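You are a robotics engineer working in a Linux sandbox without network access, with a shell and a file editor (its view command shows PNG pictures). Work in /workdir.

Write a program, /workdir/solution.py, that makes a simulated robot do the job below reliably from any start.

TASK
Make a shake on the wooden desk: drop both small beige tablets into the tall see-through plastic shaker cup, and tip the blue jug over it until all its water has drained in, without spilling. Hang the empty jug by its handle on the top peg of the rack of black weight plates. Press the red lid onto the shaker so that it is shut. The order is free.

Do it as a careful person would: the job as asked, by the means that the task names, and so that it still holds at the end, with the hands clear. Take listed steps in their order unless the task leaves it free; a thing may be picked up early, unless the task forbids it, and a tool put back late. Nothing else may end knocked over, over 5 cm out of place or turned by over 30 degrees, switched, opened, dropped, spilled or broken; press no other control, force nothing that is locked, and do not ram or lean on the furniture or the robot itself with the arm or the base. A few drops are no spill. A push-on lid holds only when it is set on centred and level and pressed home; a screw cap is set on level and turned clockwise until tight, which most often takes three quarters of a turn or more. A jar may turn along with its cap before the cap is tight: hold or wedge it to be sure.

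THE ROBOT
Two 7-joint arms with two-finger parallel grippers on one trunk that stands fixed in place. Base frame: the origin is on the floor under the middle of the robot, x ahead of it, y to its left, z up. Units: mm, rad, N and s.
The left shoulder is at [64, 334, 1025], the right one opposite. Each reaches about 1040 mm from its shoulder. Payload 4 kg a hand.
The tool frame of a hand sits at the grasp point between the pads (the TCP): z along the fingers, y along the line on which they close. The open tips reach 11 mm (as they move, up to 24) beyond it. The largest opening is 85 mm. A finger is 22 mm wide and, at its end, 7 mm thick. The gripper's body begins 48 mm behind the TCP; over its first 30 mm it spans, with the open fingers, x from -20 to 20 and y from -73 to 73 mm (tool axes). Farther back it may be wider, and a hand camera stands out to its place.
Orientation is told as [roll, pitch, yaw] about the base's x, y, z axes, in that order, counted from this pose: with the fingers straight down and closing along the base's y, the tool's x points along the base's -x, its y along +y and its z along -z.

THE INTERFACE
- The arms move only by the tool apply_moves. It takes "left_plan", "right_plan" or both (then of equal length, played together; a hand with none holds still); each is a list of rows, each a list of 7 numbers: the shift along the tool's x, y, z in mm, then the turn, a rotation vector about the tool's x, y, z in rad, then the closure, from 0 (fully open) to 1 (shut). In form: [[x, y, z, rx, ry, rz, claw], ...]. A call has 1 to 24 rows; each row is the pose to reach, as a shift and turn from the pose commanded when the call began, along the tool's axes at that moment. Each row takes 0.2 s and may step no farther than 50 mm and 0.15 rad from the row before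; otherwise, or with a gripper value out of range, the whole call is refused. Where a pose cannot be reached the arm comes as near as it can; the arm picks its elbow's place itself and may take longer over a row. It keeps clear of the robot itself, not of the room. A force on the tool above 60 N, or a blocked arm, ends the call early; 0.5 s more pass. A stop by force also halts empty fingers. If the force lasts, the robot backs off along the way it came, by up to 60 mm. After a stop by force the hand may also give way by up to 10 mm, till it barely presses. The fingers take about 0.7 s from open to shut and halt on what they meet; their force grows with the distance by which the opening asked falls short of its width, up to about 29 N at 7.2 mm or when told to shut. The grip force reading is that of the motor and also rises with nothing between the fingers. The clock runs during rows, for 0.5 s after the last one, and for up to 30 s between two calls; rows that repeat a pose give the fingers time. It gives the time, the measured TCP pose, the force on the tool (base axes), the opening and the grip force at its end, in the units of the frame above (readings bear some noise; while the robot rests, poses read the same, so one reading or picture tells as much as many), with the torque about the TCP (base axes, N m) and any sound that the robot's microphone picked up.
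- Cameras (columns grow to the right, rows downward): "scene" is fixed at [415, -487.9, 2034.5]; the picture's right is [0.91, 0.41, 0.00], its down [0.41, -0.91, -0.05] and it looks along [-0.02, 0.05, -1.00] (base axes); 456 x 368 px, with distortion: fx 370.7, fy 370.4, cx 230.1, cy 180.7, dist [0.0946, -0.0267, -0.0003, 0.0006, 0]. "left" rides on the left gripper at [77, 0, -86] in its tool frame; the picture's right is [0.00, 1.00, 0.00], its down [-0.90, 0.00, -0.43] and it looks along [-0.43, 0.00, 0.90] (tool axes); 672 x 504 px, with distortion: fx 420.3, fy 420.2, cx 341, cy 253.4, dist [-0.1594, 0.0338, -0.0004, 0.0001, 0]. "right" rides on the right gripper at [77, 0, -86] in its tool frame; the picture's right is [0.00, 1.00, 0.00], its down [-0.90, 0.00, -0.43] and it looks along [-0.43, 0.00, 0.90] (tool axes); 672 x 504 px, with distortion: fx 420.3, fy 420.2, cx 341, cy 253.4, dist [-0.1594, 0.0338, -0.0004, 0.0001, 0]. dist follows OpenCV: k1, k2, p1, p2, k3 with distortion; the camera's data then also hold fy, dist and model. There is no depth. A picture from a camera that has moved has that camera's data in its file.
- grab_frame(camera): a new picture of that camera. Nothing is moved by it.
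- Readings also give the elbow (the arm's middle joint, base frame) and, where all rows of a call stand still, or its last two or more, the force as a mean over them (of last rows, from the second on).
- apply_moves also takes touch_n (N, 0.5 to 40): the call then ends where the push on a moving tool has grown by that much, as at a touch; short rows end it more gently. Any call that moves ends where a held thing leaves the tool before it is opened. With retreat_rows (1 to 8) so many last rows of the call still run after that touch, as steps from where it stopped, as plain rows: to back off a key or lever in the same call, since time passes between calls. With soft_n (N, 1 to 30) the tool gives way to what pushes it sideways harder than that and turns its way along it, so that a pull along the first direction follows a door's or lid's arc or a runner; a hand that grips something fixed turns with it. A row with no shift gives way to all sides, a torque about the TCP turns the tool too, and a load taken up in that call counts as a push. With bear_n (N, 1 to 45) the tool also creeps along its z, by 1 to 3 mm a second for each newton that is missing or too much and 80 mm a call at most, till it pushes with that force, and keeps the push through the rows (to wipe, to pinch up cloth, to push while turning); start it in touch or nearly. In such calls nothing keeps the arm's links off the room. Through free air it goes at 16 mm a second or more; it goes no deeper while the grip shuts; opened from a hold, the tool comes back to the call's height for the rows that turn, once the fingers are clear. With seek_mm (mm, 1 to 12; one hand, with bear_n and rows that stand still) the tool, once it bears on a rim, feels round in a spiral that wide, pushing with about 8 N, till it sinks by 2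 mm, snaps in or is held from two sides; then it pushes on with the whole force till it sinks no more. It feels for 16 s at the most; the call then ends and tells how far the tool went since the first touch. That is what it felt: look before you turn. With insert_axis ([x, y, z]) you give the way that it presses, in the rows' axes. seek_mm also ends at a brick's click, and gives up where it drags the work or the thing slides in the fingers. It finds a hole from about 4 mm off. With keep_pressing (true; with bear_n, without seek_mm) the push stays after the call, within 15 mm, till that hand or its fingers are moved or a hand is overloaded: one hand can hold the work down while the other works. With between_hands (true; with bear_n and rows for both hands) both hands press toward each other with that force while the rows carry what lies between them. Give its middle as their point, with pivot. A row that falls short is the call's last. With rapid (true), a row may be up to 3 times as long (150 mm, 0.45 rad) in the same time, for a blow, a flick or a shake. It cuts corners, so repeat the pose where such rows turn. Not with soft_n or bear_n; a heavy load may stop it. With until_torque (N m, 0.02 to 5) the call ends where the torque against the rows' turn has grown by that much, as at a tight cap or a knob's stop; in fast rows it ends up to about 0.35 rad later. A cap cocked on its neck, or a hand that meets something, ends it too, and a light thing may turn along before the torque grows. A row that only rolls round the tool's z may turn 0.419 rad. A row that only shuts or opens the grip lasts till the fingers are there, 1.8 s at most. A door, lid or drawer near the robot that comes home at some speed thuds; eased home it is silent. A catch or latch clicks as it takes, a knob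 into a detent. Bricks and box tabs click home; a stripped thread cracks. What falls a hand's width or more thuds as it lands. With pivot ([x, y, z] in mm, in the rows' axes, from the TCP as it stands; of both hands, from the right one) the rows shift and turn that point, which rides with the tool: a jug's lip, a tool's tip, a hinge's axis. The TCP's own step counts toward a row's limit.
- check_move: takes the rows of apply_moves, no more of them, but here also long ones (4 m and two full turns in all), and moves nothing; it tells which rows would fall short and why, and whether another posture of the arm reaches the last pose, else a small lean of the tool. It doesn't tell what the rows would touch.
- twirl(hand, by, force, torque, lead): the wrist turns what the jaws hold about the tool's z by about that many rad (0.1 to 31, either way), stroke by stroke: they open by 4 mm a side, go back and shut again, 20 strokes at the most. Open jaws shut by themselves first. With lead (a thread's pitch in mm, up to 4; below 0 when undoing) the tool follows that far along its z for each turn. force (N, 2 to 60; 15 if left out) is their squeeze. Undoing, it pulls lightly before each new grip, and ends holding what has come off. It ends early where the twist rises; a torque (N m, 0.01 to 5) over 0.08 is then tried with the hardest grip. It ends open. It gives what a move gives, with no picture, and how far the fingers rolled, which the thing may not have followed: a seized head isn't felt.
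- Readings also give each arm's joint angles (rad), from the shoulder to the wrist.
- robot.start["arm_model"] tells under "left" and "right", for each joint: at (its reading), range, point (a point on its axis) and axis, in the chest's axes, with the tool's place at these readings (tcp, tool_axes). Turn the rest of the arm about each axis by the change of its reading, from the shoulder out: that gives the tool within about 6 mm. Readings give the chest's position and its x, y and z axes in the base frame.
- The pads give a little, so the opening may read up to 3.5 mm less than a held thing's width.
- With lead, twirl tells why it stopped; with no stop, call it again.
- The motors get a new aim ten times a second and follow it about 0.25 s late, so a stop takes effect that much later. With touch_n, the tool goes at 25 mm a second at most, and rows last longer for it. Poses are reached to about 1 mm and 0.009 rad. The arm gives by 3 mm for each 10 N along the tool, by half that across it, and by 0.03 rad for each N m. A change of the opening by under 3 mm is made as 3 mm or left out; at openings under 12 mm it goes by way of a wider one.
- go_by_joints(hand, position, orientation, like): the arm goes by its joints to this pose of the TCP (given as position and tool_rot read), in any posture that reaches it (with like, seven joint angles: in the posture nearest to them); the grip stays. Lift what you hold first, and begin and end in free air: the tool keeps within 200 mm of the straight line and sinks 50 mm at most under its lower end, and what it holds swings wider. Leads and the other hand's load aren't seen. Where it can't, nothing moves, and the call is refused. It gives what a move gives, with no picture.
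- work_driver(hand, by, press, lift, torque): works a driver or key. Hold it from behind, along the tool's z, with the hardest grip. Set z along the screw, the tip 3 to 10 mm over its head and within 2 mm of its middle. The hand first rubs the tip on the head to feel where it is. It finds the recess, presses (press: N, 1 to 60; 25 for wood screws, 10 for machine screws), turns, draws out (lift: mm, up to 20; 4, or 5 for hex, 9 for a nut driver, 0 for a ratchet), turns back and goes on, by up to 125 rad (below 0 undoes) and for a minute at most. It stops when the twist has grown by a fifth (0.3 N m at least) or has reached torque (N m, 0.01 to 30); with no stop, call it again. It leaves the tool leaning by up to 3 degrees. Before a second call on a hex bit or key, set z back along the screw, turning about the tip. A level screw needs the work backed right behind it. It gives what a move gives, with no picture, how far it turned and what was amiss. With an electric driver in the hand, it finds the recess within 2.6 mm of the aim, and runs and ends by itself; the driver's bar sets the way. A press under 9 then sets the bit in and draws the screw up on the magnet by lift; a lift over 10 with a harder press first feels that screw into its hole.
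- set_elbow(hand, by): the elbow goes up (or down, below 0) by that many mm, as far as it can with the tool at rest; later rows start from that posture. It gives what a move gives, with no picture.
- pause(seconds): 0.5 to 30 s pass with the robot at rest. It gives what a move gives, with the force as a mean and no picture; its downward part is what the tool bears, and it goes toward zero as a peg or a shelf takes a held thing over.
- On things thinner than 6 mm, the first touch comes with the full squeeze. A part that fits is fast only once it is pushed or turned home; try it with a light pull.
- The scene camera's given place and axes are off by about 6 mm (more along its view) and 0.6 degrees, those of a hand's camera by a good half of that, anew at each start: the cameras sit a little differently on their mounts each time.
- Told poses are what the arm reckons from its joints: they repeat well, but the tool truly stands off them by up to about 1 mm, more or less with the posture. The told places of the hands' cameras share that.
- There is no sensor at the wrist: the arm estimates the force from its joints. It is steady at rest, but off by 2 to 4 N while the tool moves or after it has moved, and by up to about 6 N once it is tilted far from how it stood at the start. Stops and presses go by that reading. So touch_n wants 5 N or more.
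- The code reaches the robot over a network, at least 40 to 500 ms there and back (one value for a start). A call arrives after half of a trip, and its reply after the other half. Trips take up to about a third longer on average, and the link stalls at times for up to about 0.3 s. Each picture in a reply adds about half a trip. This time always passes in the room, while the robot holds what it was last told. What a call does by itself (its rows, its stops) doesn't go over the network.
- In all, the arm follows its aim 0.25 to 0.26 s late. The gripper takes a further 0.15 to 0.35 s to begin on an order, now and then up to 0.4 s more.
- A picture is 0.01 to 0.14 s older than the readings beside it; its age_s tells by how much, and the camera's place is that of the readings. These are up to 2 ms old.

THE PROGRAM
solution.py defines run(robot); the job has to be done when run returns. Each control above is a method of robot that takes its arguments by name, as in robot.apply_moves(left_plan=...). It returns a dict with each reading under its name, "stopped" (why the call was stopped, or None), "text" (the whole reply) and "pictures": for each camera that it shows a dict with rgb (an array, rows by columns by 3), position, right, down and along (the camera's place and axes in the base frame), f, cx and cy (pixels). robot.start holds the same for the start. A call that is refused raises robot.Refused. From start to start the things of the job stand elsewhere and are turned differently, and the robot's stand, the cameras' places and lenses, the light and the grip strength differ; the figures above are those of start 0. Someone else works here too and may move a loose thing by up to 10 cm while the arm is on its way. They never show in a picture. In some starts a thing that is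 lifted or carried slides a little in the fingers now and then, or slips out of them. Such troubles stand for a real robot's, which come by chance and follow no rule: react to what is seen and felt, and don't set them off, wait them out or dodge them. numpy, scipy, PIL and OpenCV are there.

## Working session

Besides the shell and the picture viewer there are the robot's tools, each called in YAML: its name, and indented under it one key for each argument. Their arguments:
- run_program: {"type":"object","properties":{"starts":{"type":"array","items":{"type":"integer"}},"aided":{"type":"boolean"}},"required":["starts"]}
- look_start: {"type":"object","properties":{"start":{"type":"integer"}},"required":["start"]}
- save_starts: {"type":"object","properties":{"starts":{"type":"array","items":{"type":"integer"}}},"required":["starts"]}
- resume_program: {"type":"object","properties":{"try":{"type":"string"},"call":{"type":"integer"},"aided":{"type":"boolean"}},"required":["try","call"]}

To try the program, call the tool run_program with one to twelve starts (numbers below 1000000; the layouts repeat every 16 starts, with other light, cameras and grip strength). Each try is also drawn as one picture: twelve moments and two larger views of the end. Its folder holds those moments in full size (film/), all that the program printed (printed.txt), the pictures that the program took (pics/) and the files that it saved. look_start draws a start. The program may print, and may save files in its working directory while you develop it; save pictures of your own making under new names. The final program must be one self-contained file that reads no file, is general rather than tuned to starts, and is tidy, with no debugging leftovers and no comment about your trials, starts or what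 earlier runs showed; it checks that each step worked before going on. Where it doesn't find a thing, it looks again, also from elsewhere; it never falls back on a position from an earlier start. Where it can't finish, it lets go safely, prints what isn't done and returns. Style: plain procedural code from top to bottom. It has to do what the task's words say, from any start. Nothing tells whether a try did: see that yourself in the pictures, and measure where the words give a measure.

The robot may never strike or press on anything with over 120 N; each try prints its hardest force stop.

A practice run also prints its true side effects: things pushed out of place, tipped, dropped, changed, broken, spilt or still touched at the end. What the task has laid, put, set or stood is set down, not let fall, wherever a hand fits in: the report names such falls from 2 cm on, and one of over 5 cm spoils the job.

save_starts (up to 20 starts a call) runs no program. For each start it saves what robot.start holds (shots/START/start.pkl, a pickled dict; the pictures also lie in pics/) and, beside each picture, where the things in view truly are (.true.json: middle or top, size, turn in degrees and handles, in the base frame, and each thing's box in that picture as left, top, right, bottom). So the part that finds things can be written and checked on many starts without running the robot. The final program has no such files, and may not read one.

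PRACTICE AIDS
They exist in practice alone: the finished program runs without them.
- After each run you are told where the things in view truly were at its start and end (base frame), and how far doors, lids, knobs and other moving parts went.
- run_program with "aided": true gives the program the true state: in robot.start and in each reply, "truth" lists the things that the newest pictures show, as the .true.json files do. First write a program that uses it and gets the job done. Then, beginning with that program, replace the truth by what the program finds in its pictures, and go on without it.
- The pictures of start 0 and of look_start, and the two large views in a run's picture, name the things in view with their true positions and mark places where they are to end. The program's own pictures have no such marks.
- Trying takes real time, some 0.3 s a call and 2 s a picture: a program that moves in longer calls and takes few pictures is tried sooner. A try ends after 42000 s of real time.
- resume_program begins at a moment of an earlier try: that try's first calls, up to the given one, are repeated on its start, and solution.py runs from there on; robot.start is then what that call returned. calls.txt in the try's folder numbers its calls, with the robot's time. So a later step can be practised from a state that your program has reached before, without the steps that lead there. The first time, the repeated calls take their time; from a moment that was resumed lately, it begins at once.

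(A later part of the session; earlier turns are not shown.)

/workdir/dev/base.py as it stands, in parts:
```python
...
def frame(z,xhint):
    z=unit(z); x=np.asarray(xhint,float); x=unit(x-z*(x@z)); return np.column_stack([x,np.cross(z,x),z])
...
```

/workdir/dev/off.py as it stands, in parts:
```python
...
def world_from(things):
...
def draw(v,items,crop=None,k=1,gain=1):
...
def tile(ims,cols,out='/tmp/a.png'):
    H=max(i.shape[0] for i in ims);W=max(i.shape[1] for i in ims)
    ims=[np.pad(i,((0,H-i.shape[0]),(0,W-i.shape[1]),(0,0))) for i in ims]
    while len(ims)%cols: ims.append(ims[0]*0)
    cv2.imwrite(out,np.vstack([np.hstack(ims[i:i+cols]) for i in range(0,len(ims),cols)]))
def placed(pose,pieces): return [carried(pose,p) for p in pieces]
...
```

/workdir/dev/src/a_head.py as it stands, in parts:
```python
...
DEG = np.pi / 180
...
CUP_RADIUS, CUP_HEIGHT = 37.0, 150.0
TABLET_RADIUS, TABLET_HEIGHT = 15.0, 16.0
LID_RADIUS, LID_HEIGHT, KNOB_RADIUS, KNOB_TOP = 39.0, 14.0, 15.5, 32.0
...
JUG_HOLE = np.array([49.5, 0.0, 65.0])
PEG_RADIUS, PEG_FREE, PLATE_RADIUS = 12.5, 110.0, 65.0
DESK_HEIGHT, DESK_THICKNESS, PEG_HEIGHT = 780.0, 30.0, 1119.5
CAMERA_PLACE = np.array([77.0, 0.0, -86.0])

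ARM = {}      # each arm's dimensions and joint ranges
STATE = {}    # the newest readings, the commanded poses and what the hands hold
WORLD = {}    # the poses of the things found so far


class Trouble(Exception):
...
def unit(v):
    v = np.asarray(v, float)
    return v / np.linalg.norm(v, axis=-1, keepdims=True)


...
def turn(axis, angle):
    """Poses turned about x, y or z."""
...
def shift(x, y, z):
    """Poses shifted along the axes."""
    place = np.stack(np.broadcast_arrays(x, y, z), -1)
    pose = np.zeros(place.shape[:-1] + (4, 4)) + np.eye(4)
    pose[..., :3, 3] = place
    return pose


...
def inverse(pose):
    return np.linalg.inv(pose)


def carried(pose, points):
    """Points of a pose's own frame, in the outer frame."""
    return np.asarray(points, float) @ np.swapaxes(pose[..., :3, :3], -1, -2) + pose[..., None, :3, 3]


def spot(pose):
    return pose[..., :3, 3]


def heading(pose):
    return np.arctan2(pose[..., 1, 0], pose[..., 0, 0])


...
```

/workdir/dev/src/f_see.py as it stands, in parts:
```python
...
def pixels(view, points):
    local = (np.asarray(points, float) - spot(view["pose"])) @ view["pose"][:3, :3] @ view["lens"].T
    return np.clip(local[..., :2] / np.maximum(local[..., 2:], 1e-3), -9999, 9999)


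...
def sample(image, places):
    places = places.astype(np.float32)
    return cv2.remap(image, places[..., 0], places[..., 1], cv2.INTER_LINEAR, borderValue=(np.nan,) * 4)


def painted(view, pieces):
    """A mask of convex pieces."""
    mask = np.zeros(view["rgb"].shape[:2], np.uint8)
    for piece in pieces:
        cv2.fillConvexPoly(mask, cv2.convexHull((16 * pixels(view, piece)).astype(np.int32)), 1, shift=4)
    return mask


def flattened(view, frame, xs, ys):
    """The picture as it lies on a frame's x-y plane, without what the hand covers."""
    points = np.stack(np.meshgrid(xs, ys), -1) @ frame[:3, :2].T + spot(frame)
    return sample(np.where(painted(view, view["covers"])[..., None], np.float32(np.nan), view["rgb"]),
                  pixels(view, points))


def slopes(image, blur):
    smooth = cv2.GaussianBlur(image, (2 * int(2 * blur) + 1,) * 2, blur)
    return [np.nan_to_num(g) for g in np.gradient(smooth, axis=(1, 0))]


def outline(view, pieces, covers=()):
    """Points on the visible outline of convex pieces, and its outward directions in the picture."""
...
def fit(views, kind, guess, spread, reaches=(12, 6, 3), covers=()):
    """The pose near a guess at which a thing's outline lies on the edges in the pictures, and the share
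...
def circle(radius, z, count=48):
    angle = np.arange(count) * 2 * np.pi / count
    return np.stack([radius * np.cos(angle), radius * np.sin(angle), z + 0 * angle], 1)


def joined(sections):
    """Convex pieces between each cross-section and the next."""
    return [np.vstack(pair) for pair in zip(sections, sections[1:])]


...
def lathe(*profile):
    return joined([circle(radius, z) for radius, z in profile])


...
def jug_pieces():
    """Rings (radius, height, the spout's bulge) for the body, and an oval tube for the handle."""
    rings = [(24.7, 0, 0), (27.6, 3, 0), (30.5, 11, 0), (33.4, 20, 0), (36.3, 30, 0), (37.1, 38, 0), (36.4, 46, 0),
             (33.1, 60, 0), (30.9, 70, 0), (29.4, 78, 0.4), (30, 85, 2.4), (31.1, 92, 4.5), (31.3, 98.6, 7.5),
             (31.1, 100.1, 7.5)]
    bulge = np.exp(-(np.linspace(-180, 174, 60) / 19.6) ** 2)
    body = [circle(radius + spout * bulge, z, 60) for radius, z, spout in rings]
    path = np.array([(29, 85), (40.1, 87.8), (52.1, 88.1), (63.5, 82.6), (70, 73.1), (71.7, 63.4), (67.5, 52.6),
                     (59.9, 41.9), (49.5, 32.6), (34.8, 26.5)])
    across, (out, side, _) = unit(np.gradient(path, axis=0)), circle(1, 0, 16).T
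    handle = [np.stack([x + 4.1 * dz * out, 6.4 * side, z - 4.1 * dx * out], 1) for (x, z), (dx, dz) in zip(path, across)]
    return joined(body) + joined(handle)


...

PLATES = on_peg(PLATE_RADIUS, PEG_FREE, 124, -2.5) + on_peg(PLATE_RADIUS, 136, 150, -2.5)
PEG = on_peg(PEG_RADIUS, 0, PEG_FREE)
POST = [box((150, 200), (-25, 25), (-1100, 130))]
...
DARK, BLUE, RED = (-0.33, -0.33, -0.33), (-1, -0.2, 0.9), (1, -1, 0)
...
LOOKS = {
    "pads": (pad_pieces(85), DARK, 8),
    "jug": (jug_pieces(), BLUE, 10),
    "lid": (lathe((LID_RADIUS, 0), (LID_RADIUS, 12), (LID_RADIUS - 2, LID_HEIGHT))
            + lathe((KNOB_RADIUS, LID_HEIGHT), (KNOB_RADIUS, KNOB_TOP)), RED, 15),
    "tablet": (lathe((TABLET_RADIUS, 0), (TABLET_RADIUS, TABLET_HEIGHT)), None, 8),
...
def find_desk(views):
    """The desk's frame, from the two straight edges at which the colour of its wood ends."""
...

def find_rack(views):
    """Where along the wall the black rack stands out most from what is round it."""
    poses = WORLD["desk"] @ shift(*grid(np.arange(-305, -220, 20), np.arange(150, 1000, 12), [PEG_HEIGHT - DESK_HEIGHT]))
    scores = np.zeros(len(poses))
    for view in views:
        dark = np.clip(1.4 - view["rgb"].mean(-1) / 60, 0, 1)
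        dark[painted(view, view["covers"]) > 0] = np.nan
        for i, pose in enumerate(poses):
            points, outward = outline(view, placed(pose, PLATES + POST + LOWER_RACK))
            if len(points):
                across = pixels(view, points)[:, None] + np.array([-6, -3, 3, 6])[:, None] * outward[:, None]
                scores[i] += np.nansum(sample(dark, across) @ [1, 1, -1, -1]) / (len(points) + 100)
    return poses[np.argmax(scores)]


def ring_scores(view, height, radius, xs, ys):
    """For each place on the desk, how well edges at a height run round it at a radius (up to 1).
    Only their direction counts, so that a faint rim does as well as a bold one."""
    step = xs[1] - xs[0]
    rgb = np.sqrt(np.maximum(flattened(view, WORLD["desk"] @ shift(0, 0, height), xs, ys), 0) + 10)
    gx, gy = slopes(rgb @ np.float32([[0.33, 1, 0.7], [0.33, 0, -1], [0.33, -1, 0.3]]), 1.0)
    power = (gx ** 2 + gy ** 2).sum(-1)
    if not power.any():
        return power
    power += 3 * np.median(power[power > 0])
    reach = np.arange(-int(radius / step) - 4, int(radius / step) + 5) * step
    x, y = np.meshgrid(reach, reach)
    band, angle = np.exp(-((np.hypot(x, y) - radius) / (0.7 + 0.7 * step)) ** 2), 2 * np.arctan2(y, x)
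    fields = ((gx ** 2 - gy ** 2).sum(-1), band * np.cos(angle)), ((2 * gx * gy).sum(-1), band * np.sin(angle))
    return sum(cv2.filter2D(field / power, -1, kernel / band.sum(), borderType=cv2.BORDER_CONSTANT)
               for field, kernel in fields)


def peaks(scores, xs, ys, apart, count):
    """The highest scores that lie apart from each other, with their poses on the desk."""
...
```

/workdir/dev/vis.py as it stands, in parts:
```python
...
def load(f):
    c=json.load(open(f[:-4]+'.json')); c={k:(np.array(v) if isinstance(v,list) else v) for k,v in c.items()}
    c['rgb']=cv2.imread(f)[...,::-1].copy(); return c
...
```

View /tmp/a.png

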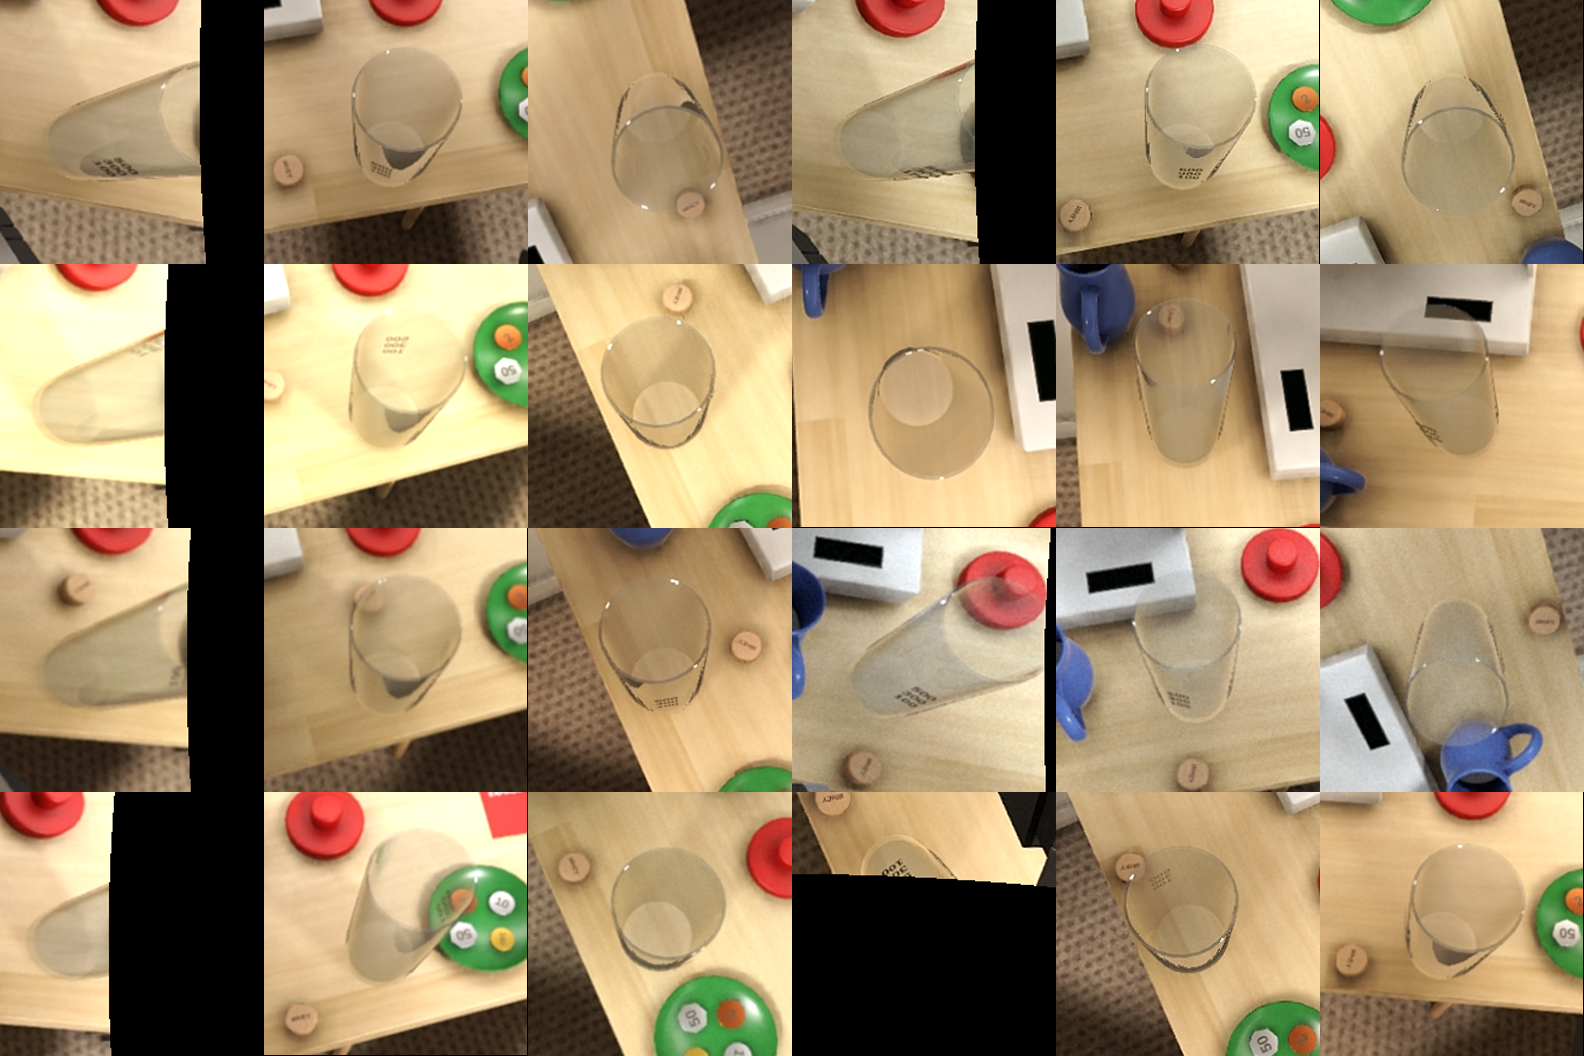

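```bash
cd /workdir; cat > dev/v2.py <<'E'
exec(open('/workdir/dev/off.py').read())
D=pickle.load(open('/tmp/survey.pkl','rb'))
def plain(v):
    rgb=v['rgb']; r,g,b=np.moveaxis(cv2.GaussianBlur(rgb,(3,3),0)+10,-1,0)
    with np.errstate(invalid='ignore'):
        bold=(r>1.6*g)|(g>1.2*r)|(b>1.3*r)
    bold=cv2.dilate(cv2.morphologyEx(bold.astype(np.uint8),cv2.MORPH_CLOSE,np.ones((15,15))),np.ones((5,5)))
    return dict(v,rgb=np.where(bold[...,None],np.float32(np.nan),rgb))
def field(v):
    rgb=np.where(painted(v,v['covers'])[...,None],np.float32(np.nan),v['rgb'])
    gx,gy=slopes(np.sqrt(np.maximum(rgb,0)+10)@np.float32([[0.33, 1, 0.7], [0.33, 0, -1], [0.33, -1, 0.3]]),1.0)
    p=(gx**2+gy**2).sum(-1); p+=3*np.median(p[p>0])
    return cv2.GaussianBlur(np.dstack([(gx**2-gy**2).sum(-1)/p,(2*gx*gy).sum(-1)/p]),(0,0),1.0)
def along(v,F,line):
    fl=pixels(v,line); t=np.gradient(fl,axis=0); a=2*np.arctan2(t[:,1],t[:,0])
    s=sample(F,fl[:,None])[:,0]
    return -np.nan_to_num(s[:,0]*np.cos(a)+s[:,1]*np.sin(a)).mean()
def sides(v,F,pose,rf):
    d=spot(v['pose'])-spot(pose); az=np.arctan2(d[1],d[0]); 
    rr=rf+(36.7-rf)*d[2]/150
    h=np.hypot(d[0],d[1])
    if h<rr+20: return 0,0
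    out=[]
    for s in (-1,1):
        a=az+s*np.arccos(rr/h); z=np.linspace(5,145,30); r=rf+(36.7-rf)*z/150
        out.append(along(v,F,spot(pose)+np.stack([r*np.cos(a),r*np.sin(a),z],1)))
    return out
xs,ys=np.arange(-850,30,1.5),np.arange(-330,45,1.5)
if __name__=='__main__':
  for r,(V,W) in D.items():
    WORLD.clear();WORLD.update(W)
    ks=[k for k in V if k[0]>0][:3]
    for k in ks:
        v=plain(V[k]);t=time.time()
        rim=ring_scores(v,150,36.5,xs,ys)
        feet=[ring_scores(v,1,q,xs,ys) for q in (28,30,32,34)]
        tr=spot(inverse(W['desk'])@W['cup']); i,j=int(round((tr[1]-ys[0])/1.5)),int(round((tr[0]-xs[0])/1.5))
        F=field(V[k])
        print(r[-2:],k,'rim %.2f'%rim[i-1:i+2,j-1:j+2].max(),'feet',np.array([f[i-1:i+2,j-1:j+2].max() for f in feet]),'sides',np.array([sides(v,F,W['cup'],q) for q in (29,31,33)]).ravel(),
          [('%.2f'%s,int(np.linalg.norm(spot(p)-spot(W['cup'])))) for s,p in peaks(rim+feet[2],xs,ys,15,3)])
E
python3 dev/v2.py
```

```text
16 (6, 'right') rim 0.23 feet [0.32 0.31 0.24 0.19] sides [0.82 0.54 0.83 0.68 0.83 0.75] [('0.48', 390), ('0.47', 4), ('0.46', 479)]
16 (8, 'right') rim 0.56 feet [0.25 0.31 0.41 0.43] sides [0.67 0.63 0.65 0.72 0.64 0.69] [('0.97', 2), ('0.39', 175), ('0.37', 301)]
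16 (11, 'right') rim 0.45 feet [0.11 0.27 0.32 0.31] sides [0.4  0.61 0.56 0.68 0.66 0.61] [('0.74', 1), ('0.60', 238), ('0.50', 112)]
18 (6, 'right') rim 0.06 feet [0.29 0.27 0.26 0.2 ] sides [0.7  0.38 0.7  0.36 0.76 0.43] [('0.51', 500), ('0.44', 407), ('0.44', 8)]
18 (8, 'right') rim 0.46 feet [0.34 0.39 0.34 0.32] sides [0.66 0.48 0.62 0.62 0.67 0.6 ] [('0.81', 1), ('0.45', 152), ('0.38', 165)]
18 (11, 'right') rim 0.53 feet [0.16 0.32 0.37 0.36] sides [0.43 0.69 0.64 0.67 0.77 0.67] [('0.89', 1), ('0.51', 213), ('0.47', 290)]
20 (8, 'left') rim -0.00 feet [0.39 0.41 0.42 0.41] sides [0.65 0.55 0.64 0.57 0.63 0.55] [('0.48', 510), ('0.48', 510), ('0.47', 503)]
20 (10, 'left') rim 0.52 feet [0.3  0.29 0.37 0.33] sides [0.27 0.68 0.36 0.76 0.4  0.85] [('0.88', 3), ('0.53', 78), ('0.40', 165)]
20 (16, 'right') rim 0.61 feet [0.39 0.62 0.67 0.66] sides [0.69 0.33 0.74 0.46 0.87 0.58] [('1.25', 3), ('0.59', 225), ('0.47', 134)]
21 (6, 'right') rim 0.72 feet [0.4  0.65 0.73 0.68] sides [0 0 0 0 0 0] [('1.45', 2), ('0.54', 209), ('0.46', 13)]
21 (8, 'right') rim 0.53 feet [0.41 0.48 0.49 0.4 ] sides [0.34 0.49 0.46 0.48 0.55 0.54] [('1.13', 2), ('0.38', 15), ('0.36', 147)]
21 (13, 'left') rim 0.27 feet [0.39 0.37 0.36 0.3 ] sides [0.33 0.31 0.28 0.27 0.29 0.35] [('0.59', 2), ('0.57', 208), ('0.49', 230)]
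22 (8, 'left') rim 0.13 feet [0.34 0.37 0.35 0.27] sides [0.66 0.67 0.64 0.69 0.71 0.66] [('0.55', 397), ('0.50', 335), ('0.46', 3)]
22 (10, 'left') rim 0.60 feet [0.2  0.29 0.27 0.21] sides [0.33 0.7  0.47 0.69 0.53 0.77] [('0.83', 1), ('0.43', 172), ('0.43', 81)]
22 (16, 'right') rim 0.48 feet [0.17 0.38 0.43 0.43] sides [0.57 0.66 0.66 0.68 0.73 0.61] [('0.90', 2), ('0.51', 231), ('0.46', 315)]
25 (6, 'right') rim 0.27 feet [0.25 0.19 0.12 0.04] sides [0.65 0.41 0.67 0.51 0.61 0.59] [('0.45', 4), ('0.41', 323), ('0.41', 395)]
25 (8, 'right') rim 0.39 feet [0.33 0.27 0.26 0.25] sides [0.55 0.33 0.5  0.34 0.53 0.36] [('0.71', 3), ('0.38', 183), ('0.37', 72)]
25 (11, 'right') rim 0.35 feet [0.32 0.31 0.27 0.2 ] sides [0.39 0.45 0.5  0.43 0.54 0.43] [('0.68', 4), ('0.54', 241), ('0.47', 284)]
27 (6, 'left') rim 0.00 feet [0.42 0.42 0.45 0.42] sides [0.37 0.19 0.36 0.19 0.43 0.21] [('0.47', 547), ('0.47', 109), ('0.45', 449)]
27 (8, 'left') rim 0.43 feet [0.39 0.36 0.35 0.32] sides [0.46 0.48 0.42 0.48 0.48 0.6 ] [('0.81', 2), ('0.44', 142), ('0.40', 57)]
27 (14, 'right') rim 0.67 feet [0.4  0.52 0.73 0.72] sides [0.   0.   0.83 0.58 0.89 0.71] [('1.45', 3), ('0.53', 186), ('0.47', 108)]
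28 (5, 'right') rim 0.00 feet [0.28 0.29 0.27 0.22] sides [ 0.25 -0.    0.24 -0.    0.26 -0.  ] [('0.48', 231), ('0.45', 328), ('0.43', 394)]
28 (8, 'right') rim 0.55 feet [0.33 0.42 0.56 0.56] sides [0.78 0.71 0.76 0.79 0.77 0.87] [('1.09', 1), ('0.55', 220), ('0.48', 307)]
28 (14, 'left') rim 0.56 feet [0.23 0.35 0.44 0.41] sides [0.59 0.54 0.56 0.62 0.45 0.69] [('0.95', 1), ('0.44', 179), ('0.40', 78)]
```

```bash
cd /workdir; cat > dev/v3.py <<'E'
exec(open('/workdir/dev/off.py').read())
D=pickle.load(open('/tmp/survey.pkl','rb'))
ims=[]
for r,(V,W) in D.items():
    WORLD.clear();WORLD.update(W)
    ks=[k for k in V if k[0]>0][:3]
    for k in ks:
      for T in W['tablets']:
        v=V[k];p=pixels(v,carried(T,[(0,0,8)]))[0]
        ims.append(draw(v,[],(p[0]-32,p[1]-32,p[0]+32,p[1]+32),2,1))
tile(ims,12)
E
python3 dev/v3.py
```

```text
(no output)
```

View /tmp/a.png

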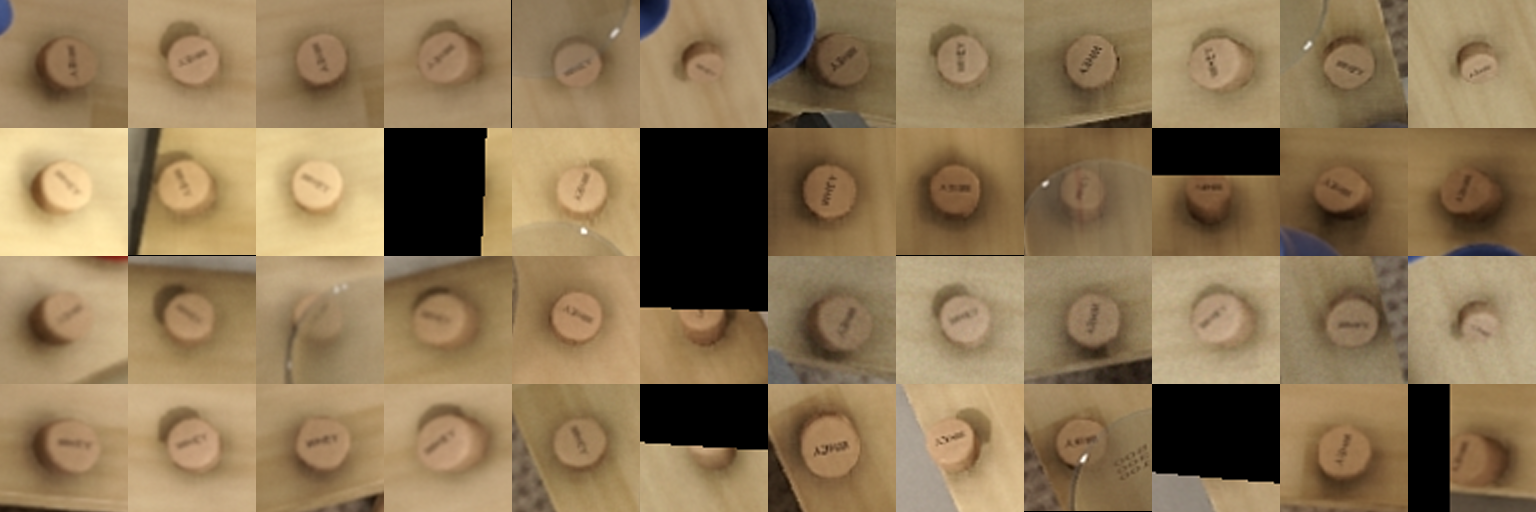

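```bash
cd /workdir; python3 - <<'E'
s=open('dev/src/f_see.py').read()
i=s.index('def ring_scores')
s=s[:i].replace('\n\n\n\n\ndef find_rack','\n\n\ndef find_rack')
s+='''def tints(rgb):
    """Where a picture is strongly red, green and blue."""
    r, g, b = np.moveaxis(cv2.GaussianBlur(np.nan_to_num(rgb), (3, 3), 0) + 10, -1, 0)
    return r > 1.7 * g, g > 1.15 * r, (b > 1.25 * r) & (b > 1.15 * g)


def muted(view):
    """The view without its strongly coloured things."""
    bold = cv2.morphologyEx(np.any(tints(view["rgb"]), 0).astype(np.uint8), cv2.MORPH_CLOSE, np.ones((15, 15)))
    return dict(view, rgb=np.where(cv2.dilate(bold, np.ones((5, 5)))[..., None], np.float32(np.nan), view["rgb"]))


def edge_field(rgb):
    """The edges' directions as doubled angles. Their strength hardly counts, so that a faint rim does
    as well as a bold one."""
    gx, gy = slopes(np.sqrt(np.maximum(rgb, 0) + 10) @ np.float32([[0.33, 1, 0.7], [0.33, 0, -1], [0.33, -1, 0.3]]), 1.0)
    power = (gx ** 2 + gy ** 2).sum(-1)
    power += 3 * np.median(power[power > 0]) if power.any() else 1
    return (gx ** 2 - gy ** 2).sum(-1) / power, 2 * (gx * gy).sum(-1) / power


def desk_map(view, height):
    return flattened(view, WORLD["desk"] @ shift(0, 0, height), MAP_X, MAP_Y)


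def stencil(radius):
    """Distances and directions from the middle of a square of map cells."""
    reach = np.arange(-int(radius / MAP_STEP) - 4, int(radius / MAP_STEP) + 5) * MAP_STEP
    x, y = np.meshgrid(reach, reach)
    return np.hypot(x, y), np.arctan2(y, x)


def mean_over(image, weights, factor=1):
    return cv2.filter2D(np.float32(image), -1, weights * factor / weights.sum(), borderType=cv2.BORDER_CONSTANT)


def ring_scores(view, height, radius):
    """For each place on the desk, how well edges at a height run round it at a radius (up to 1)."""
    distance, angle = stencil(radius)
    band = np.exp(-((distance - radius) / 1.6) ** 2)
    cosine, sine = edge_field(desk_map(view, height))
    return mean_over(cosine, band, np.cos(2 * angle)) + mean_over(sine, band, np.sin(2 * angle))


def disc_scores(mask, radius):
    """For each place on the desk, how well a disc round it is filled while its surroundings are not."""
    distance = stencil(radius + 14)[0]
    return mean_over(mask, distance < radius - 3) - mean_over(mask, np.abs(distance - radius - 9) < 5)


def peaks(scores, apart, least, count=5):
    """The highest scores that lie apart from each other, with their poses on the desk."""
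    x, y = np.meshgrid(MAP_X, MAP_Y)
    scores, found = scores.copy(), []
    while len(found) < count and scores.max() > least:
        best = np.unravel_index(np.argmax(scores), scores.shape)
        distance = np.hypot(x - x[best], y - y[best])
        weights = np.maximum(scores - 0.7 * scores[best], 0) * (distance < 3.5)
        found.append((scores[best], WORLD["desk"] @ shift(np.average(x, weights=weights), np.average(y, weights=weights), 0)))
        scores[distance < apart] = 0
    return found


def surest(found, least):
    score, pose = max(found, key=lambda pair: pair[0], default=(0, None))
    if DEBUG: print('     ',sorted([round(float(s),2) for s,_ in found])[::-1])
    return pose if score > least else None


def find_cup(view):
    """The see-through shaker shows only by its rim, its foot and its sides."""
    plain, found = muted(view), []
    field = cv2.GaussianBlur(np.dstack(edge_field(view["rgb"])), (0, 0), 1.0)
    for score, pose in peaks(ring_scores(plain, CUP_HEIGHT, 36.5) + 0.7 * ring_scores(plain, 1, 32.5), 15, 0.25):
        points, outward = outline(view, placed(pose, LOOKS["cup"][0]))
        if len(points) > 20:
            angle = 2 * np.arctan2(outward[:, 1], outward[:, 0])
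            along = sample(field, pixels(view, points)[:, None])[:, 0]
            found.append((score + np.nansum(along * np.stack([np.cos(angle), np.sin(angle)], 1)) / (len(points) + 20), pose))
    return surest(found, 0.85)


def find_tablets(view):
    """Round tops of the right size that are a little pinker than the wood round them."""
    plain = muted(view)
    rgb, (distance, _) = desk_map(plain, TABLET_HEIGHT) + 10, stencil(32)
    pink = (rgb[..., 0] - rgb[..., 1]) / (rgb[..., 0] + rgb[..., 1])
    seen = np.isfinite(pink)
    inner, outer = (mean_over(np.nan_to_num(pink), part) / np.maximum(mean_over(seen, part), 0.3)
                    for part in (distance < 12, np.abs(distance - 26) < 6))
    likely = np.clip((inner - outer) / 0.012, 0, 1) * (inner < 0.22)
    found = peaks(ring_scores(plain, TABLET_HEIGHT - 0.5, 14.7) * likely, 25, 0.2, 4)
    if DEBUG: print('     ',[round(float(s),2) for s,_ in found])
    return [pose for score, pose in found if score > 0.42]


def find_lid(view):
    guesses = peaks(disc_scores(tints(desk_map(view, LID_HEIGHT))[0], LID_RADIUS), 40, 0.4, 3)
    return surest([fit([view], "lid", guess, (6, 6, 0, 0, 0, 0))[::-1] for _, guess in guesses], 0.65)


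def find_jug(view):
    """The body's blue outline tells the place, and the blue that stands out from it the handle's way."""
    blue, found = tints(view["rgb"])[2].astype(np.float32), []
    angles = np.arange(0, 360, 4) * DEG
    handles = carried(turn("z", angles), [(x, 0, z) for x, z in HANDLE_PATH[1:-1]])
    for _, guess in peaks(mean_over(tints(desk_map(view, 55))[2], stencil(40)[0] < 40), 60, 0.3, 3):
        body = fit([view], "jug's body", guess, (15, 15, 0, 0, 0, 0), (25, 12, 6))[0]
        votes = np.where(painted(view, [*placed(body, LOOKS["jug's body"][0]), *view["covers"]]), 0, blue - 0.4)
        votes = np.nansum(sample(np.float32(votes), pixels(view, carried(body, handles))), 1)
        angle = angles[np.argmax(np.convolve(np.tile(votes, 3), np.hanning(7), "same")[len(angles):-len(angles)])]
        found.append(fit([view], "jug", body @ turn("z", angle), (4, 4, 0, 0, 0, 10), (8, 4, 3))[::-1])
    return surest(found, 0.6)
'''
s=s.replace('''    path = np.array([(29, 85), (40.1, 87.8), (52.1, 88.1), (63.5, 82.6), (70, 73.1), (71.7, 63.4), (67.5, 52.6),
                     (59.9, 41.9), (49.5, 32.6), (34.8, 26.5)])
    across, (out, side, _) = unit(np.gradient(path, axis=0)), circle(1, 0, 16).T
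    handle = [np.stack([x + 4.1 * dz * out, 6.4 * side, z - 4.1 * dx * out], 1) for (x, z), (dx, dz) in zip(path, across)]
    return joined(body) + joined(handle)''','''    out, side, _ = circle(1, 0, 16).T
    handle = [np.stack([x + 4.1 * dz * out, 6.4 * side, z - 4.1 * dx * out], 1)
              for (x, z), (dx, dz) in zip(HANDLE_PATH, unit(np.gradient(HANDLE_PATH, axis=0)))]
    return joined(body), joined(handle)''')
s=s.replace('''PLATES = on_peg''','''JUG_BODY, JUG_HANDLE = jug_pieces()
PLATES = on_peg''',1)
s=s.replace('''    "jug": (jug_pieces(), BLUE, 10),''','''    "jug": (JUG_BODY + JUG_HANDLE, BLUE, 10),
    "jug's body": (lathe((25, 0), (36.5, 30), (36.5, 45), (29.5, 78), (31.5, 100)), BLUE, 10),
    "cup": (lathe((33, 0), (CUP_RADIUS, CUP_HEIGHT)), None, 5),''')
open('dev/src/f_see.py','w').write(s)
s=open('dev/src/a_head.py').read()
s=s.replace('''PEG_RADIUS, PEG_FREE''','''HANDLE_PATH = np.array([(29, 85), (40.1, 87.8), (52.1, 88.1), (63.5, 82.6), (70, 73.1), (71.7, 63.4), (67.5, 52.6),
                        (59.9, 41.9), (49.5, 32.6), (34.8, 26.5)])
PEG_RADIUS, PEG_FREE''',1)
s=s.replace('''CAMERA_PLACE = np.array([77.0, 0.0, -86.0])
''','''CAMERA_PLACE = np.array([77.0, 0.0, -86.0])

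# The part of the desk that is searched, in the desk's frame.
MAP_STEP = 1.25
MAP_X, MAP_Y = np.arange(-800, 40, MAP_STEP), np.arange(-370, 60, MAP_STEP)
DEBUG = False
''')
open('dev/src/a_head.py','w').write(s)
E
cat > dev/v4.py <<'E'
exec(open('/workdir/dev/off.py').read())
D=pickle.load(open('/tmp/survey.pkl','rb'));DEBUG=True
import io,contextlib
def err(p,T):
    if p is None: return None
    d=inverse(T)@p; return np.round([*(spot(p)-spot(T))[:2],heading(d)/DEG],1)
for r,(V,W) in D.items():
    WORLD.clear();WORLD.update(W)
    for k in [k for k in V if k[1]!='scene']:
        v=V[k];o=io.StringIO();t=time.time()
        with contextlib.redirect_stdout(o):
            c,j,l,ts=find_cup(v),find_jug(v),find_lid(v),find_tablets(v)
        L=[x.strip() for x in o.getvalue().split('\n')]
        f=lambda e,n:'-' if e is None else e[:n]
        print(r[-2:],k[0],k[1][0],'C',f(err(c,W['cup']),2),L[0][:12],'J',f(err(j,W['jug']),3),L[1],'L',f(err(l,W['lid']),2),L[2],'T',[round(min(np.linalg.norm(spot(t)-spot(T)) for T in W['tablets']),1).item() for t in ts],L[3],'%.1f'%(time.time()-t))
E
python3 dev/v4.py
```

```text
16 0 l C - [] J - [] L - [] T [] [0.24, 0.22] 0.3
16 0 r C [-1.   0.3] [0.91, 0.5,  J [-3.6  0.9 -0.1] [0.81, 0.16] L - [0.11] T [3.8] [0.63, 0.42, 0.41, 0.35] 0.3
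16 6 r C [-2.1  1.1] [0.92, 0.54, J [-1.4 -0.4 -0.4] [0.86, 0.14] L [-0.9 -1.9] [0.77] T [1.4, 1.6, 173.8] [0.75, 0.64, 0.46, 0.41] 0.3
16 8 r C [-1.7 -1.1] [1.35, 0.55, J [-1.4 -1.7 -0.1] [0.85, 0.2] L [-0.7 -3.6] [0.87, 0.33] T [2.7, 4.0, 174.6] [0.71, 0.7, 0.5, 0.41] 0.3
16 11 r C [-1.5 -0.6] [1.11, 0.77, J [-2.4  0.9 -0.2] [0.79, 0.15] L [ 0.1 -0.5] [0.93] T [3.3, 3.7, 167.2, 380.3] [0.63, 0.5, 0.49, 0.47] 0.3
16 15 r C - [] J - [] L - [] T [] [0.3, 0.26, 0.26, 0.25] 0.3
18 0 l C - [] J - [] L - [] T [] [0.2] 0.3
18 0 r C [3.3 0.9] [0.85, 0.55, J [-0.2  3.   0.8] [0.83, 0.2] L - [] T [2.5, 135.6] [0.59, 0.42, 0.41, 0.36] 0.3
18 6 r C - [0.59, 0.57, J [-2.2 -2.5  0.6] [0.78] L [-2.5 -6.6] [0.78] T [2.4, 4.2] [0.73, 0.46, 0.41, 0.39] 0.3
18 8 r C [-1.7 -0.5] [1.2, 0.53,  J [-2.3 -0.4  0.5] [0.89] L [ 0.1 -3.2] [1.0, 0.32] T [5.4, 1.7, 134.8] [0.65, 0.64, 0.43, 0.39] 0.3
18 11 r C [1.1 0. ] [1.24, 0.62, J [-1.   2.3  0.5] [0.87, 0.84, 0.15] L [ 2.8 -0.1] [0.95, 0.23] T [1.7, 5.2, 352.0, 381.3] [0.73, 0.54, 0.45, 0.43] 0.3
18 15 r C - [] J - [] L - [] T [] [0.25, 0.24, 0.23] 0.3
20 0 l C [-0.2 -1.2] [0.94, 0.77, J [  -2.6   -2.1 -107.2] [0.67, 0.65] L - [0.55] T [4.8] [0.61, 0.34, 0.33, 0.33] 0.3
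20 0 r C [4.9 2.6] [1.11, 0.67, J [7.3 3.5 0.3] [0.81, 0.14, 0.13] L [8.  2.3] [0.91, 0.37] T [14.0, 267.6] [0.47, 0.42, 0.39, 0.38] 0.4
20 8 l C - [0.46, 0.41, J [ 3.1 -0.2  0.2] [0.87] L [ 5.2 -0.7] [0.87] T [2.6, 2.7, 199.3, 188.1] [0.85, 0.61, 0.49, 0.44] 0.3
20 10 l C [ 2.5 -1.3] [1.23, 0.75, J [ 4.1 -0.4 -0.9] [0.79, 0.15] L [ 5.3 -2.3] [0.86, 0.22] T [2.4, 192.1, 308.0] [0.75, 0.49, 0.45, 0.39] 0.3
20 16 r C [ 0.6 -2.9] [1.55, 0.76, J [ 0.5 -2.7  0.2] [0.84, 0.2] L [ 3.8 -3.6] [0.88] T [3.4] [0.72, 0.4, 0.37, 0.34] 0.3
20 18 r C - [] J - [] L - [] T [] [] 0.3
21 0 l C - [0.35] J [ 0.8  0.7 -0.5] [0.79, 0.78] L - [0.62] T [] [0.4, 0.32, 0.29, 0.28] 0.3
21 0 r C - [0.84, 0.5,  J [ 2.9  3.8 -0.1] [0.86, 0.85] L [10.1  2.3] [0.94, 0.41] T [] [0.41, 0.37, 0.36, 0.33] 0.3
21 6 r C [-1.6  1.2] [1.85, 0.54, J [-2.1  1.3  0.1] [0.88] L - [] T [1.8, 3.2, 212.1, 107.1] [0.86, 0.83, 0.45, 0.45] 0.3
21 8 r C [-1.8  2.5] [1.49, 0.65, J [-4.2  1.5  0.3] [0.79, 0.25] L [1.7 2. ] [0.94, 0.13] T [4.8, 21.5] [0.59, 0.49, 0.36, 0.32] 0.3
21 13 l C - [0.8, 0.71,  J [ 0.1  0.4 -0.2] [0.8, 0.24] L [3.7 1.1] [0.9, 0.31] T [1.8, 1.9, 117.1] [0.63, 0.58, 0.44, 0.41] 0.3
21 20 r C - [] J - [] L - [] T [] [] 0.3
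22 0 l C - [] J - [0.18] L - [0.24] T [2.1] [0.72, 0.39, 0.3, 0.29] 0.3
22 0 r C [ 0.5 -0.2] [0.87, 0.41, J [-3.7  0.9 -0.1] [0.88, 0.88] L [-0.2  0.9] [0.88, 0.13] T [4.1] [0.54, 0.35, 0.32, 0.31] 0.3
22 8 l C - [0.63, 0.44, J [1.4 0.7 0.7] [0.73, 0.31, 0.13] L [3.6 2.7] [0.67] T [2.1, 2.0, 85.9, 200.7] [0.84, 0.54, 0.48, 0.47] 0.4
22 10 l C [ 0.8 -0.2] [1.14, 0.64, J [1.3 1.6 0.2] [0.72] L [3. 2.] [0.7, 0.25] T [2.4] [0.78, 0.38, 0.37, 0.36] 0.3
22 16 r C [1.8 0.6] [1.24, 0.72, J [ 1.1  1.9 -0.3] [0.76, 0.2, 0.19] L [3.3 0.5] [0.96] T [0.3] [0.79, 0.36, 0.36, 0.35] 0.4
22 21 l C - [] J - [] L - [] T [] [0.28, 0.27, 0.25, 0.25] 0.3
25 0 l C - [] J - [] L - [] T [] [0.24] 0.3
25 0 r C - [0.66, 0.33, J [-1.   4.8 -0.3] [0.81, 0.18, 0.18] L [2.4 3.3] [0.81] T [3.2] [0.56, 0.34, 0.31, 0.31] 0.4
25 6 r C - [0.72, 0.43, J [-3.9 -0.3 -1.6] [0.75, 0.31, 0.15] L [-3.3 -0.7] [0.82] T [4.6, 3.0, 118.8] [0.67, 0.61, 0.42, 0.41] 0.4
25 8 r C [-3.1  0.9] [0.98, 0.4,  J [-3.1  1.  -0.7] [0.8, 0.17] L [-1.6 -0.2] [0.81, 0.32] T [3.1, 6.0] [0.72, 0.62, 0.42, 0.34] 0.3
25 11 r C [3.2 2. ] [1.0, 0.68,  J [ 1.4  3.7 -0.5] [0.78, 0.24] L [3.4 2.2] [0.89] T [3.3, 375.2, 6.1, 111.9] [0.78, 0.48, 0.46, 0.44] 0.3
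25 15 r C - [] J - [] L - [] T [] [0.3, 0.24, 0.23, 0.23] 0.3
27 0 l C - [0.74, 0.62, J [-4.4 -0.  -0.7] [0.8, 0.76, 0.27] L - [] T [6.8, 33.1] [0.61, 0.45, 0.38, 0.28] 0.3
27 0 r C - [0.79, 0.54, J [-6.7 -1.   0.2] [0.81, 0.78, 0.17] L [-7.8  3. ] [0.68, 0.39] T [9.9, 7.0, 37.4] [0.61, 0.57, 0.48, 0.35] 0.4
27 6 l C - [0.59, 0.56, J [ 0.4 -1.6  0.4] [0.82] L [ 0.8 -1.1] [0.8] T [2.3, 1.3, 229.2, 176.1] [0.73, 0.6, 0.51, 0.48] 0.3
27 8 l C [ 0.7 -2.5] [1.11, 0.58, J [ 0.5 -2.  -0.2] [0.82] L [ 1.7 -2.2] [0.78, 0.23] T [4.6, 2.7, 175.0] [0.76, 0.69, 0.44, 0.4] 0.3
27 14 r C [ 2.8 -0.3] [1.76, 0.64, J [ 3.6 -1.7 -0.8] [0.68, 0.21] L [ 3.7 -1.1] [0.98] T [2.8] [0.8, 0.39, 0.38, 0.34] 0.3
27 18 l C - [] J - [] L - [] T [] [0.31, 0.25, 0.25, 0.25] 0.3
28 0 l C - [] J [10.   3.   0.3] [0.85, 0.84, 0.12] L - [] T [18.2] [0.52, 0.36, 0.33, 0.31] 0.3
28 0 r C - [0.79, 0.51, J [-5.5 -0.7  0.4] [0.91, 0.9, 0.18] L [ 1.1 -0.5] [0.93] T [3.3, 10.6] [0.57, 0.52, 0.34, 0.32] 0.4
28 5 r C - [0.48, 0.47, J [0.3 2.5 0. ] [0.9] L - [] T [3.1, 4.8] [0.83, 0.68, 0.41, 0.39] 0.3
28 8 r C [1.6 1.3] [1.52, 0.67, J [0.3 4.4 0.3] [0.82, 0.78, 0.14] L [3.9 3.2] [0.88] T [3.2] [0.57, 0.42, 0.36, 0.31] 0.4
28 14 l C [-1.1  0.1] [1.31, 0.66, J [-2.6  2.7  1.2] [0.74, 0.12] L [2.1 2.3] [0.81, 0.29] T [2.8, 20.9, 227.2] [0.72, 0.54, 0.45, 0.39] 0.4
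28 17 l C - [] J - [] L - [] T [] [0.35, 0.26, 0.22] 0.3
```

```bash
cd /workdir; cat > dev/v5.py <<'E'
exec(open('/workdir/dev/off.py').read())
D=pickle.load(open('/tmp/survey.pkl','rb'))
ims=[]
for r,(V,W) in D.items():
    WORLD.clear();WORLD.update(W)
    T=world_from(json.load(open(f'/workdir/runs/{r}/truth.json')));print(r,spot(T['cup'])-spot(W['cup']),spot(T['jug'])-spot(W['jug']))
    for k in [k for k in V if k[1]!='scene']:
        v=V[k]
        for t in find_tablets(v):
            if min(np.linalg.norm(spot(t)-spot(T)) for T in W['tablets'])>9:
                p=pixels(v,carried(t,[(0,0,16)]))[0]
                ims.append(draw(v,[(carried(t,circle(15,16,12)),(0,255,0))],(p[0]-32,p[1]-32,p[0]+32,p[1]+32),2,1))
tile(ims,12)
E
python3 dev/v5.py
```

```text
007_start16 [0. 0. 0.] [0. 0. 0.]
007_start18 [0. 0. 0.] [0. 0. 0.]
007_start20 [0. 0. 0.] [0. 1. 0.]
007_start21 [0. 0. 0.] [0. 0. 0.]
007_start22 [0. 0. 0.] [-0.24  0.22  0.  ]
007_start25 [0. 0. 0.] [0. 0. 0.]
007_start27 [0. 0. 0.] [0. 0. 0.]
007_start28 [0. 0. 0.] [0. 0. 0.]
```

View /tmp/a.png

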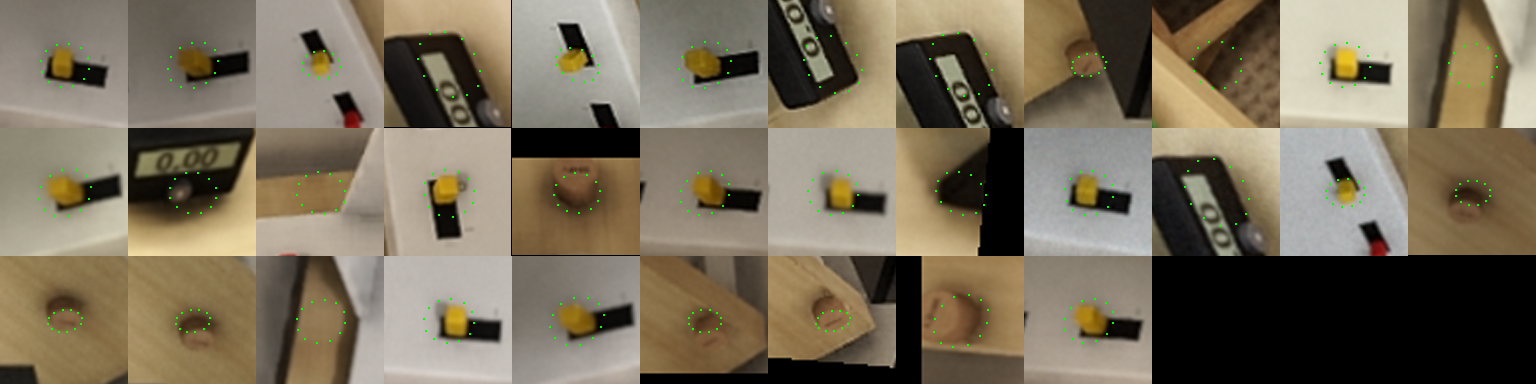

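```bash
cd /workdir; cat > dev/v6.py <<'E'
exec(open('/workdir/dev/off.py').read())
D=pickle.load(open('/tmp/survey.pkl','rb'))
ims=[]
for r,(V,W) in D.items():
    WORLD.clear();WORLD.update(W)
    ks=[k for k in V if k[0]>0]
    for k in ks[:3]:
        rgb=desk_map(muted(V[k]),16)+10
        ch=np.log(rgb[...,:2]/rgb[...,1:]); li=np.log(rgb.sum(-1))
        strip=(MAP_Y[:,None]>-185)&(MAP_Y[:,None]<-5)&(MAP_X<-10)
        m=np.nanmedian(ch[strip],0); ml=np.nanmedian(li[strip])
        x,y=np.meshgrid(MAP_X,MAP_Y);o=[]
        for T in W['tablets']:
            p=spot(inverse(W['desk'])@T);d=np.hypot(x-p[0],y-p[1])
            o+=[np.mean(ch[d<11],0)-m,np.round(np.mean(li[d<11])-ml,2),np.round(np.std(li[d<11]),2),'|']
        print(r[-2:],k[0],m,*o)
    s=[V[k] for k in V if k[0]==0]
    WORLD['desk']=find_desk(s); d0=inverse(W['desk'])@WORLD['desk']; g=find_rack(s)
    d1=inverse(W['desk'])@find_desk([V[k] for k in ks[:2]])
    v=V[ks[3]]
    p1,s1=fit([v],'plates',g,(15,15,0,0,0,0),(30,15,6,3),placed(g,PEG))
    p2,s2=fit([v],'peg',p1,(3,3,0,0,0,1),(6,3,3))
    e=lambda p:np.append(spot(inverse(W['rack'])@p),heading(inverse(W['rack'])@p)/DEG)
    print('desk',spot(d0)[:2],round(heading(d0)/DEG,1),spot(d1)[:2],round(heading(d1)/DEG,1),'rack',e(g),e(p1),round(s1,2),e(p2),round(s2,2))
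    c=pixels(v,carried(W['rack'],[(60,0,0)]))[0]
    ims.append(draw(v,[(outline(v,placed(p1,PLATES+POST),placed(p1,PEG))[0],(0,255,0)),(outline(v,placed(p2,PEG))[0],(0,0,255))],(c[0]-130,c[1]-170,c[0]+130,c[1]+130),1.5,1.5))
tile(ims,4)
E
python3 dev/v6.py 2>&1 | grep -v Warn
```

```text
  ch=np.log(rgb[...,:2]/rgb[...,1:]); li=np.log(rgb.sum(-1))
16 6 [0.15 0.27] [0.08 0.04] -0.23 0.08 | [ 0.06 -0.01] -0.02 0.07 |
16 8 [0.16 0.27] [0.07 0.01] -0.13 0.08 | [ 0.06 -0.  ] -0.08 0.07 |
16 11 [0.16 0.28] [ 0.04 -0.03] -0.1 0.06 | [ 0.05 -0.02] -0.04 0.06 |
desk [5.37 0.27] -0.6 [ 4.88 -4.45] -0.1 rack [-9.28 -4.77  0.   -0.6 ] [ 4.16  1.1   0.   -0.6 ] 0.38 [ 2.09 -0.11  0.   -0.03] 0.58
18 6 [0.12 0.27] [0.11 0.05] -0.43 0.11 | [ 0.05 -0.02] -0.03 0.09 |
18 8 [0.12 0.27] [0.08 0.03] -0.27 0.11 | [ 0.05 -0.01] -0.06 0.1 |
18 11 [0.12 0.27] [0.07 0.02] -0.23 0.1 | [ 0.05 -0.02] -0.02 0.08 |
desk [-19.33   4.88] 0.6 [ 2.88 -4.36] -0.1 rack [-4.66 -5.72  0.    0.6 ] [ 5.39 -1.71  0.    0.6 ] 0.43 [ 3.68 -0.4   0.    0.49] 0.6
20 8 [0.13 0.35] [ 0.01 -0.06] 0.14 0.07 | [0.06 0.01] -0.06 0.08 |
20 10 [0.13 0.33] [ 0.03 -0.04] 0.09 0.07 | [nan nan] nan nan |
20 16 [0.15 0.33] [ 0.04 -0.03] 0.03 0.08 | [nan nan] nan nan |
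desk [4.89 5.88] 0.7 [ 8.75 -3.72] 0.1 rack [-1.32 -5.39  0.    0.7 ] [ 4.64 -3.22  0.    0.7 ] 0.4 [ 3.76 -1.37  0.    0.3 ] 0.49
21 6 [0.19 0.36] [0.09 0.01] -0.25 0.11 | [0.11 0.03] -0.33 0.11 |
21 8 [0.16 0.31] [ 0.06 -0.02] -0.4 0.07 | [nan nan] nan nan |
21 13 [0.19 0.34] [0.11 0.04] -0.28 0.1 | [0.14 0.06] -0.38 0.09 |
desk [-2.75  0.35] 0.1 [2.22 1.  ] -0.0 rack [-23.64  -8.15   0.     0.1 ] [2.38 5.22 0.   0.1 ] 0.35 [2.56 4.1  0.   0.42] 0.4
22 8 [0.16 0.33] [ 0.04 -0.05] 0.07 0.06 | [ 0.06 -0.01] -0.03 0.07 |
22 10 [0.16 0.33] [ 0.01 -0.05] -0.06 0.05 | [ 0.06 -0.  ] -0.05 0.07 |
22 16 [0.19 0.34] [ 0.05 -0.04] 0.03 0.08 | [nan nan] nan nan |
desk [-3.71  1.57] -0.1 [ 6.34 -1.55] 0.1 rack [-22.82  -5.94   0.    -0.1 ] [ 3.62  1.08  0.   -0.1 ] 0.25 [ 3.33  1.07  0.   -0.05] 0.41
25 6 [0.1  0.22] [0.09 0.05] -0.32 0.08 | [ 0.06 -0.01] -0.04 0.08 |
25 8 [0.1  0.21] [0.08 0.04] -0.29 0.09 | [ 0.06 -0.  ] -0.08 0.08 |
25 11 [0.1  0.22] [0.08 0.03] -0.23 0.09 | [ 0.06 -0.01] -0.04 0.11 |
desk [11.34  1.37] 0.3 [ 2. -1.] 0.0 rack [-11.38   3.87   0.     0.3 ] [ 5.34 -3.42  0.    0.3 ] 0.4 [ 3.49 -2.21  0.    0.41] 0.51
27 6 [0.15 0.26] [0.07 0.02] -0.16 0.08 | [ 0.06 -0.02] -0.05 0.08 |
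27 8 [0.15 0.27] [0.07 0.02] -0.19 0.09 | [ 0.06 -0.01] -0.08 0.08 |
27 14 [0.14 0.3 ] [0.07 0.02] -0.15 0.09 | [nan nan] nan nan |
desk [1.98 4.82] -0.2 [ 4.02 -4.29] -0.0 rack [-16.23  -2.19   0.    -0.2 ] [ 2.73 -0.66  0.   -0.2 ] 0.34 [ 1.2   0.01  0.   -0.38] 0.4
28 5 [0.16 0.29] [0.08 0.05] -0.26 0.12 | [ 0.06 -0.01] -0.07 0.12 |
28 8 [0.16 0.3 ] [0.06 0.02] -0.27 0.14 | [nan nan] nan nan |
28 14 [0.18 0.31] [0.08 0.05] -0.22 0.09 | [nan nan] nan nan |
desk [ 3.68 -7.15] -0.4 [ 7.81 -1.  ] -0.0 rack [ 7.33 -1.31  0.   -0.4 ] [ 6.94  0.52  0.   -0.4 ] 0.49 [ 6.6  -0.81  0.   -0.19] 0.38
```

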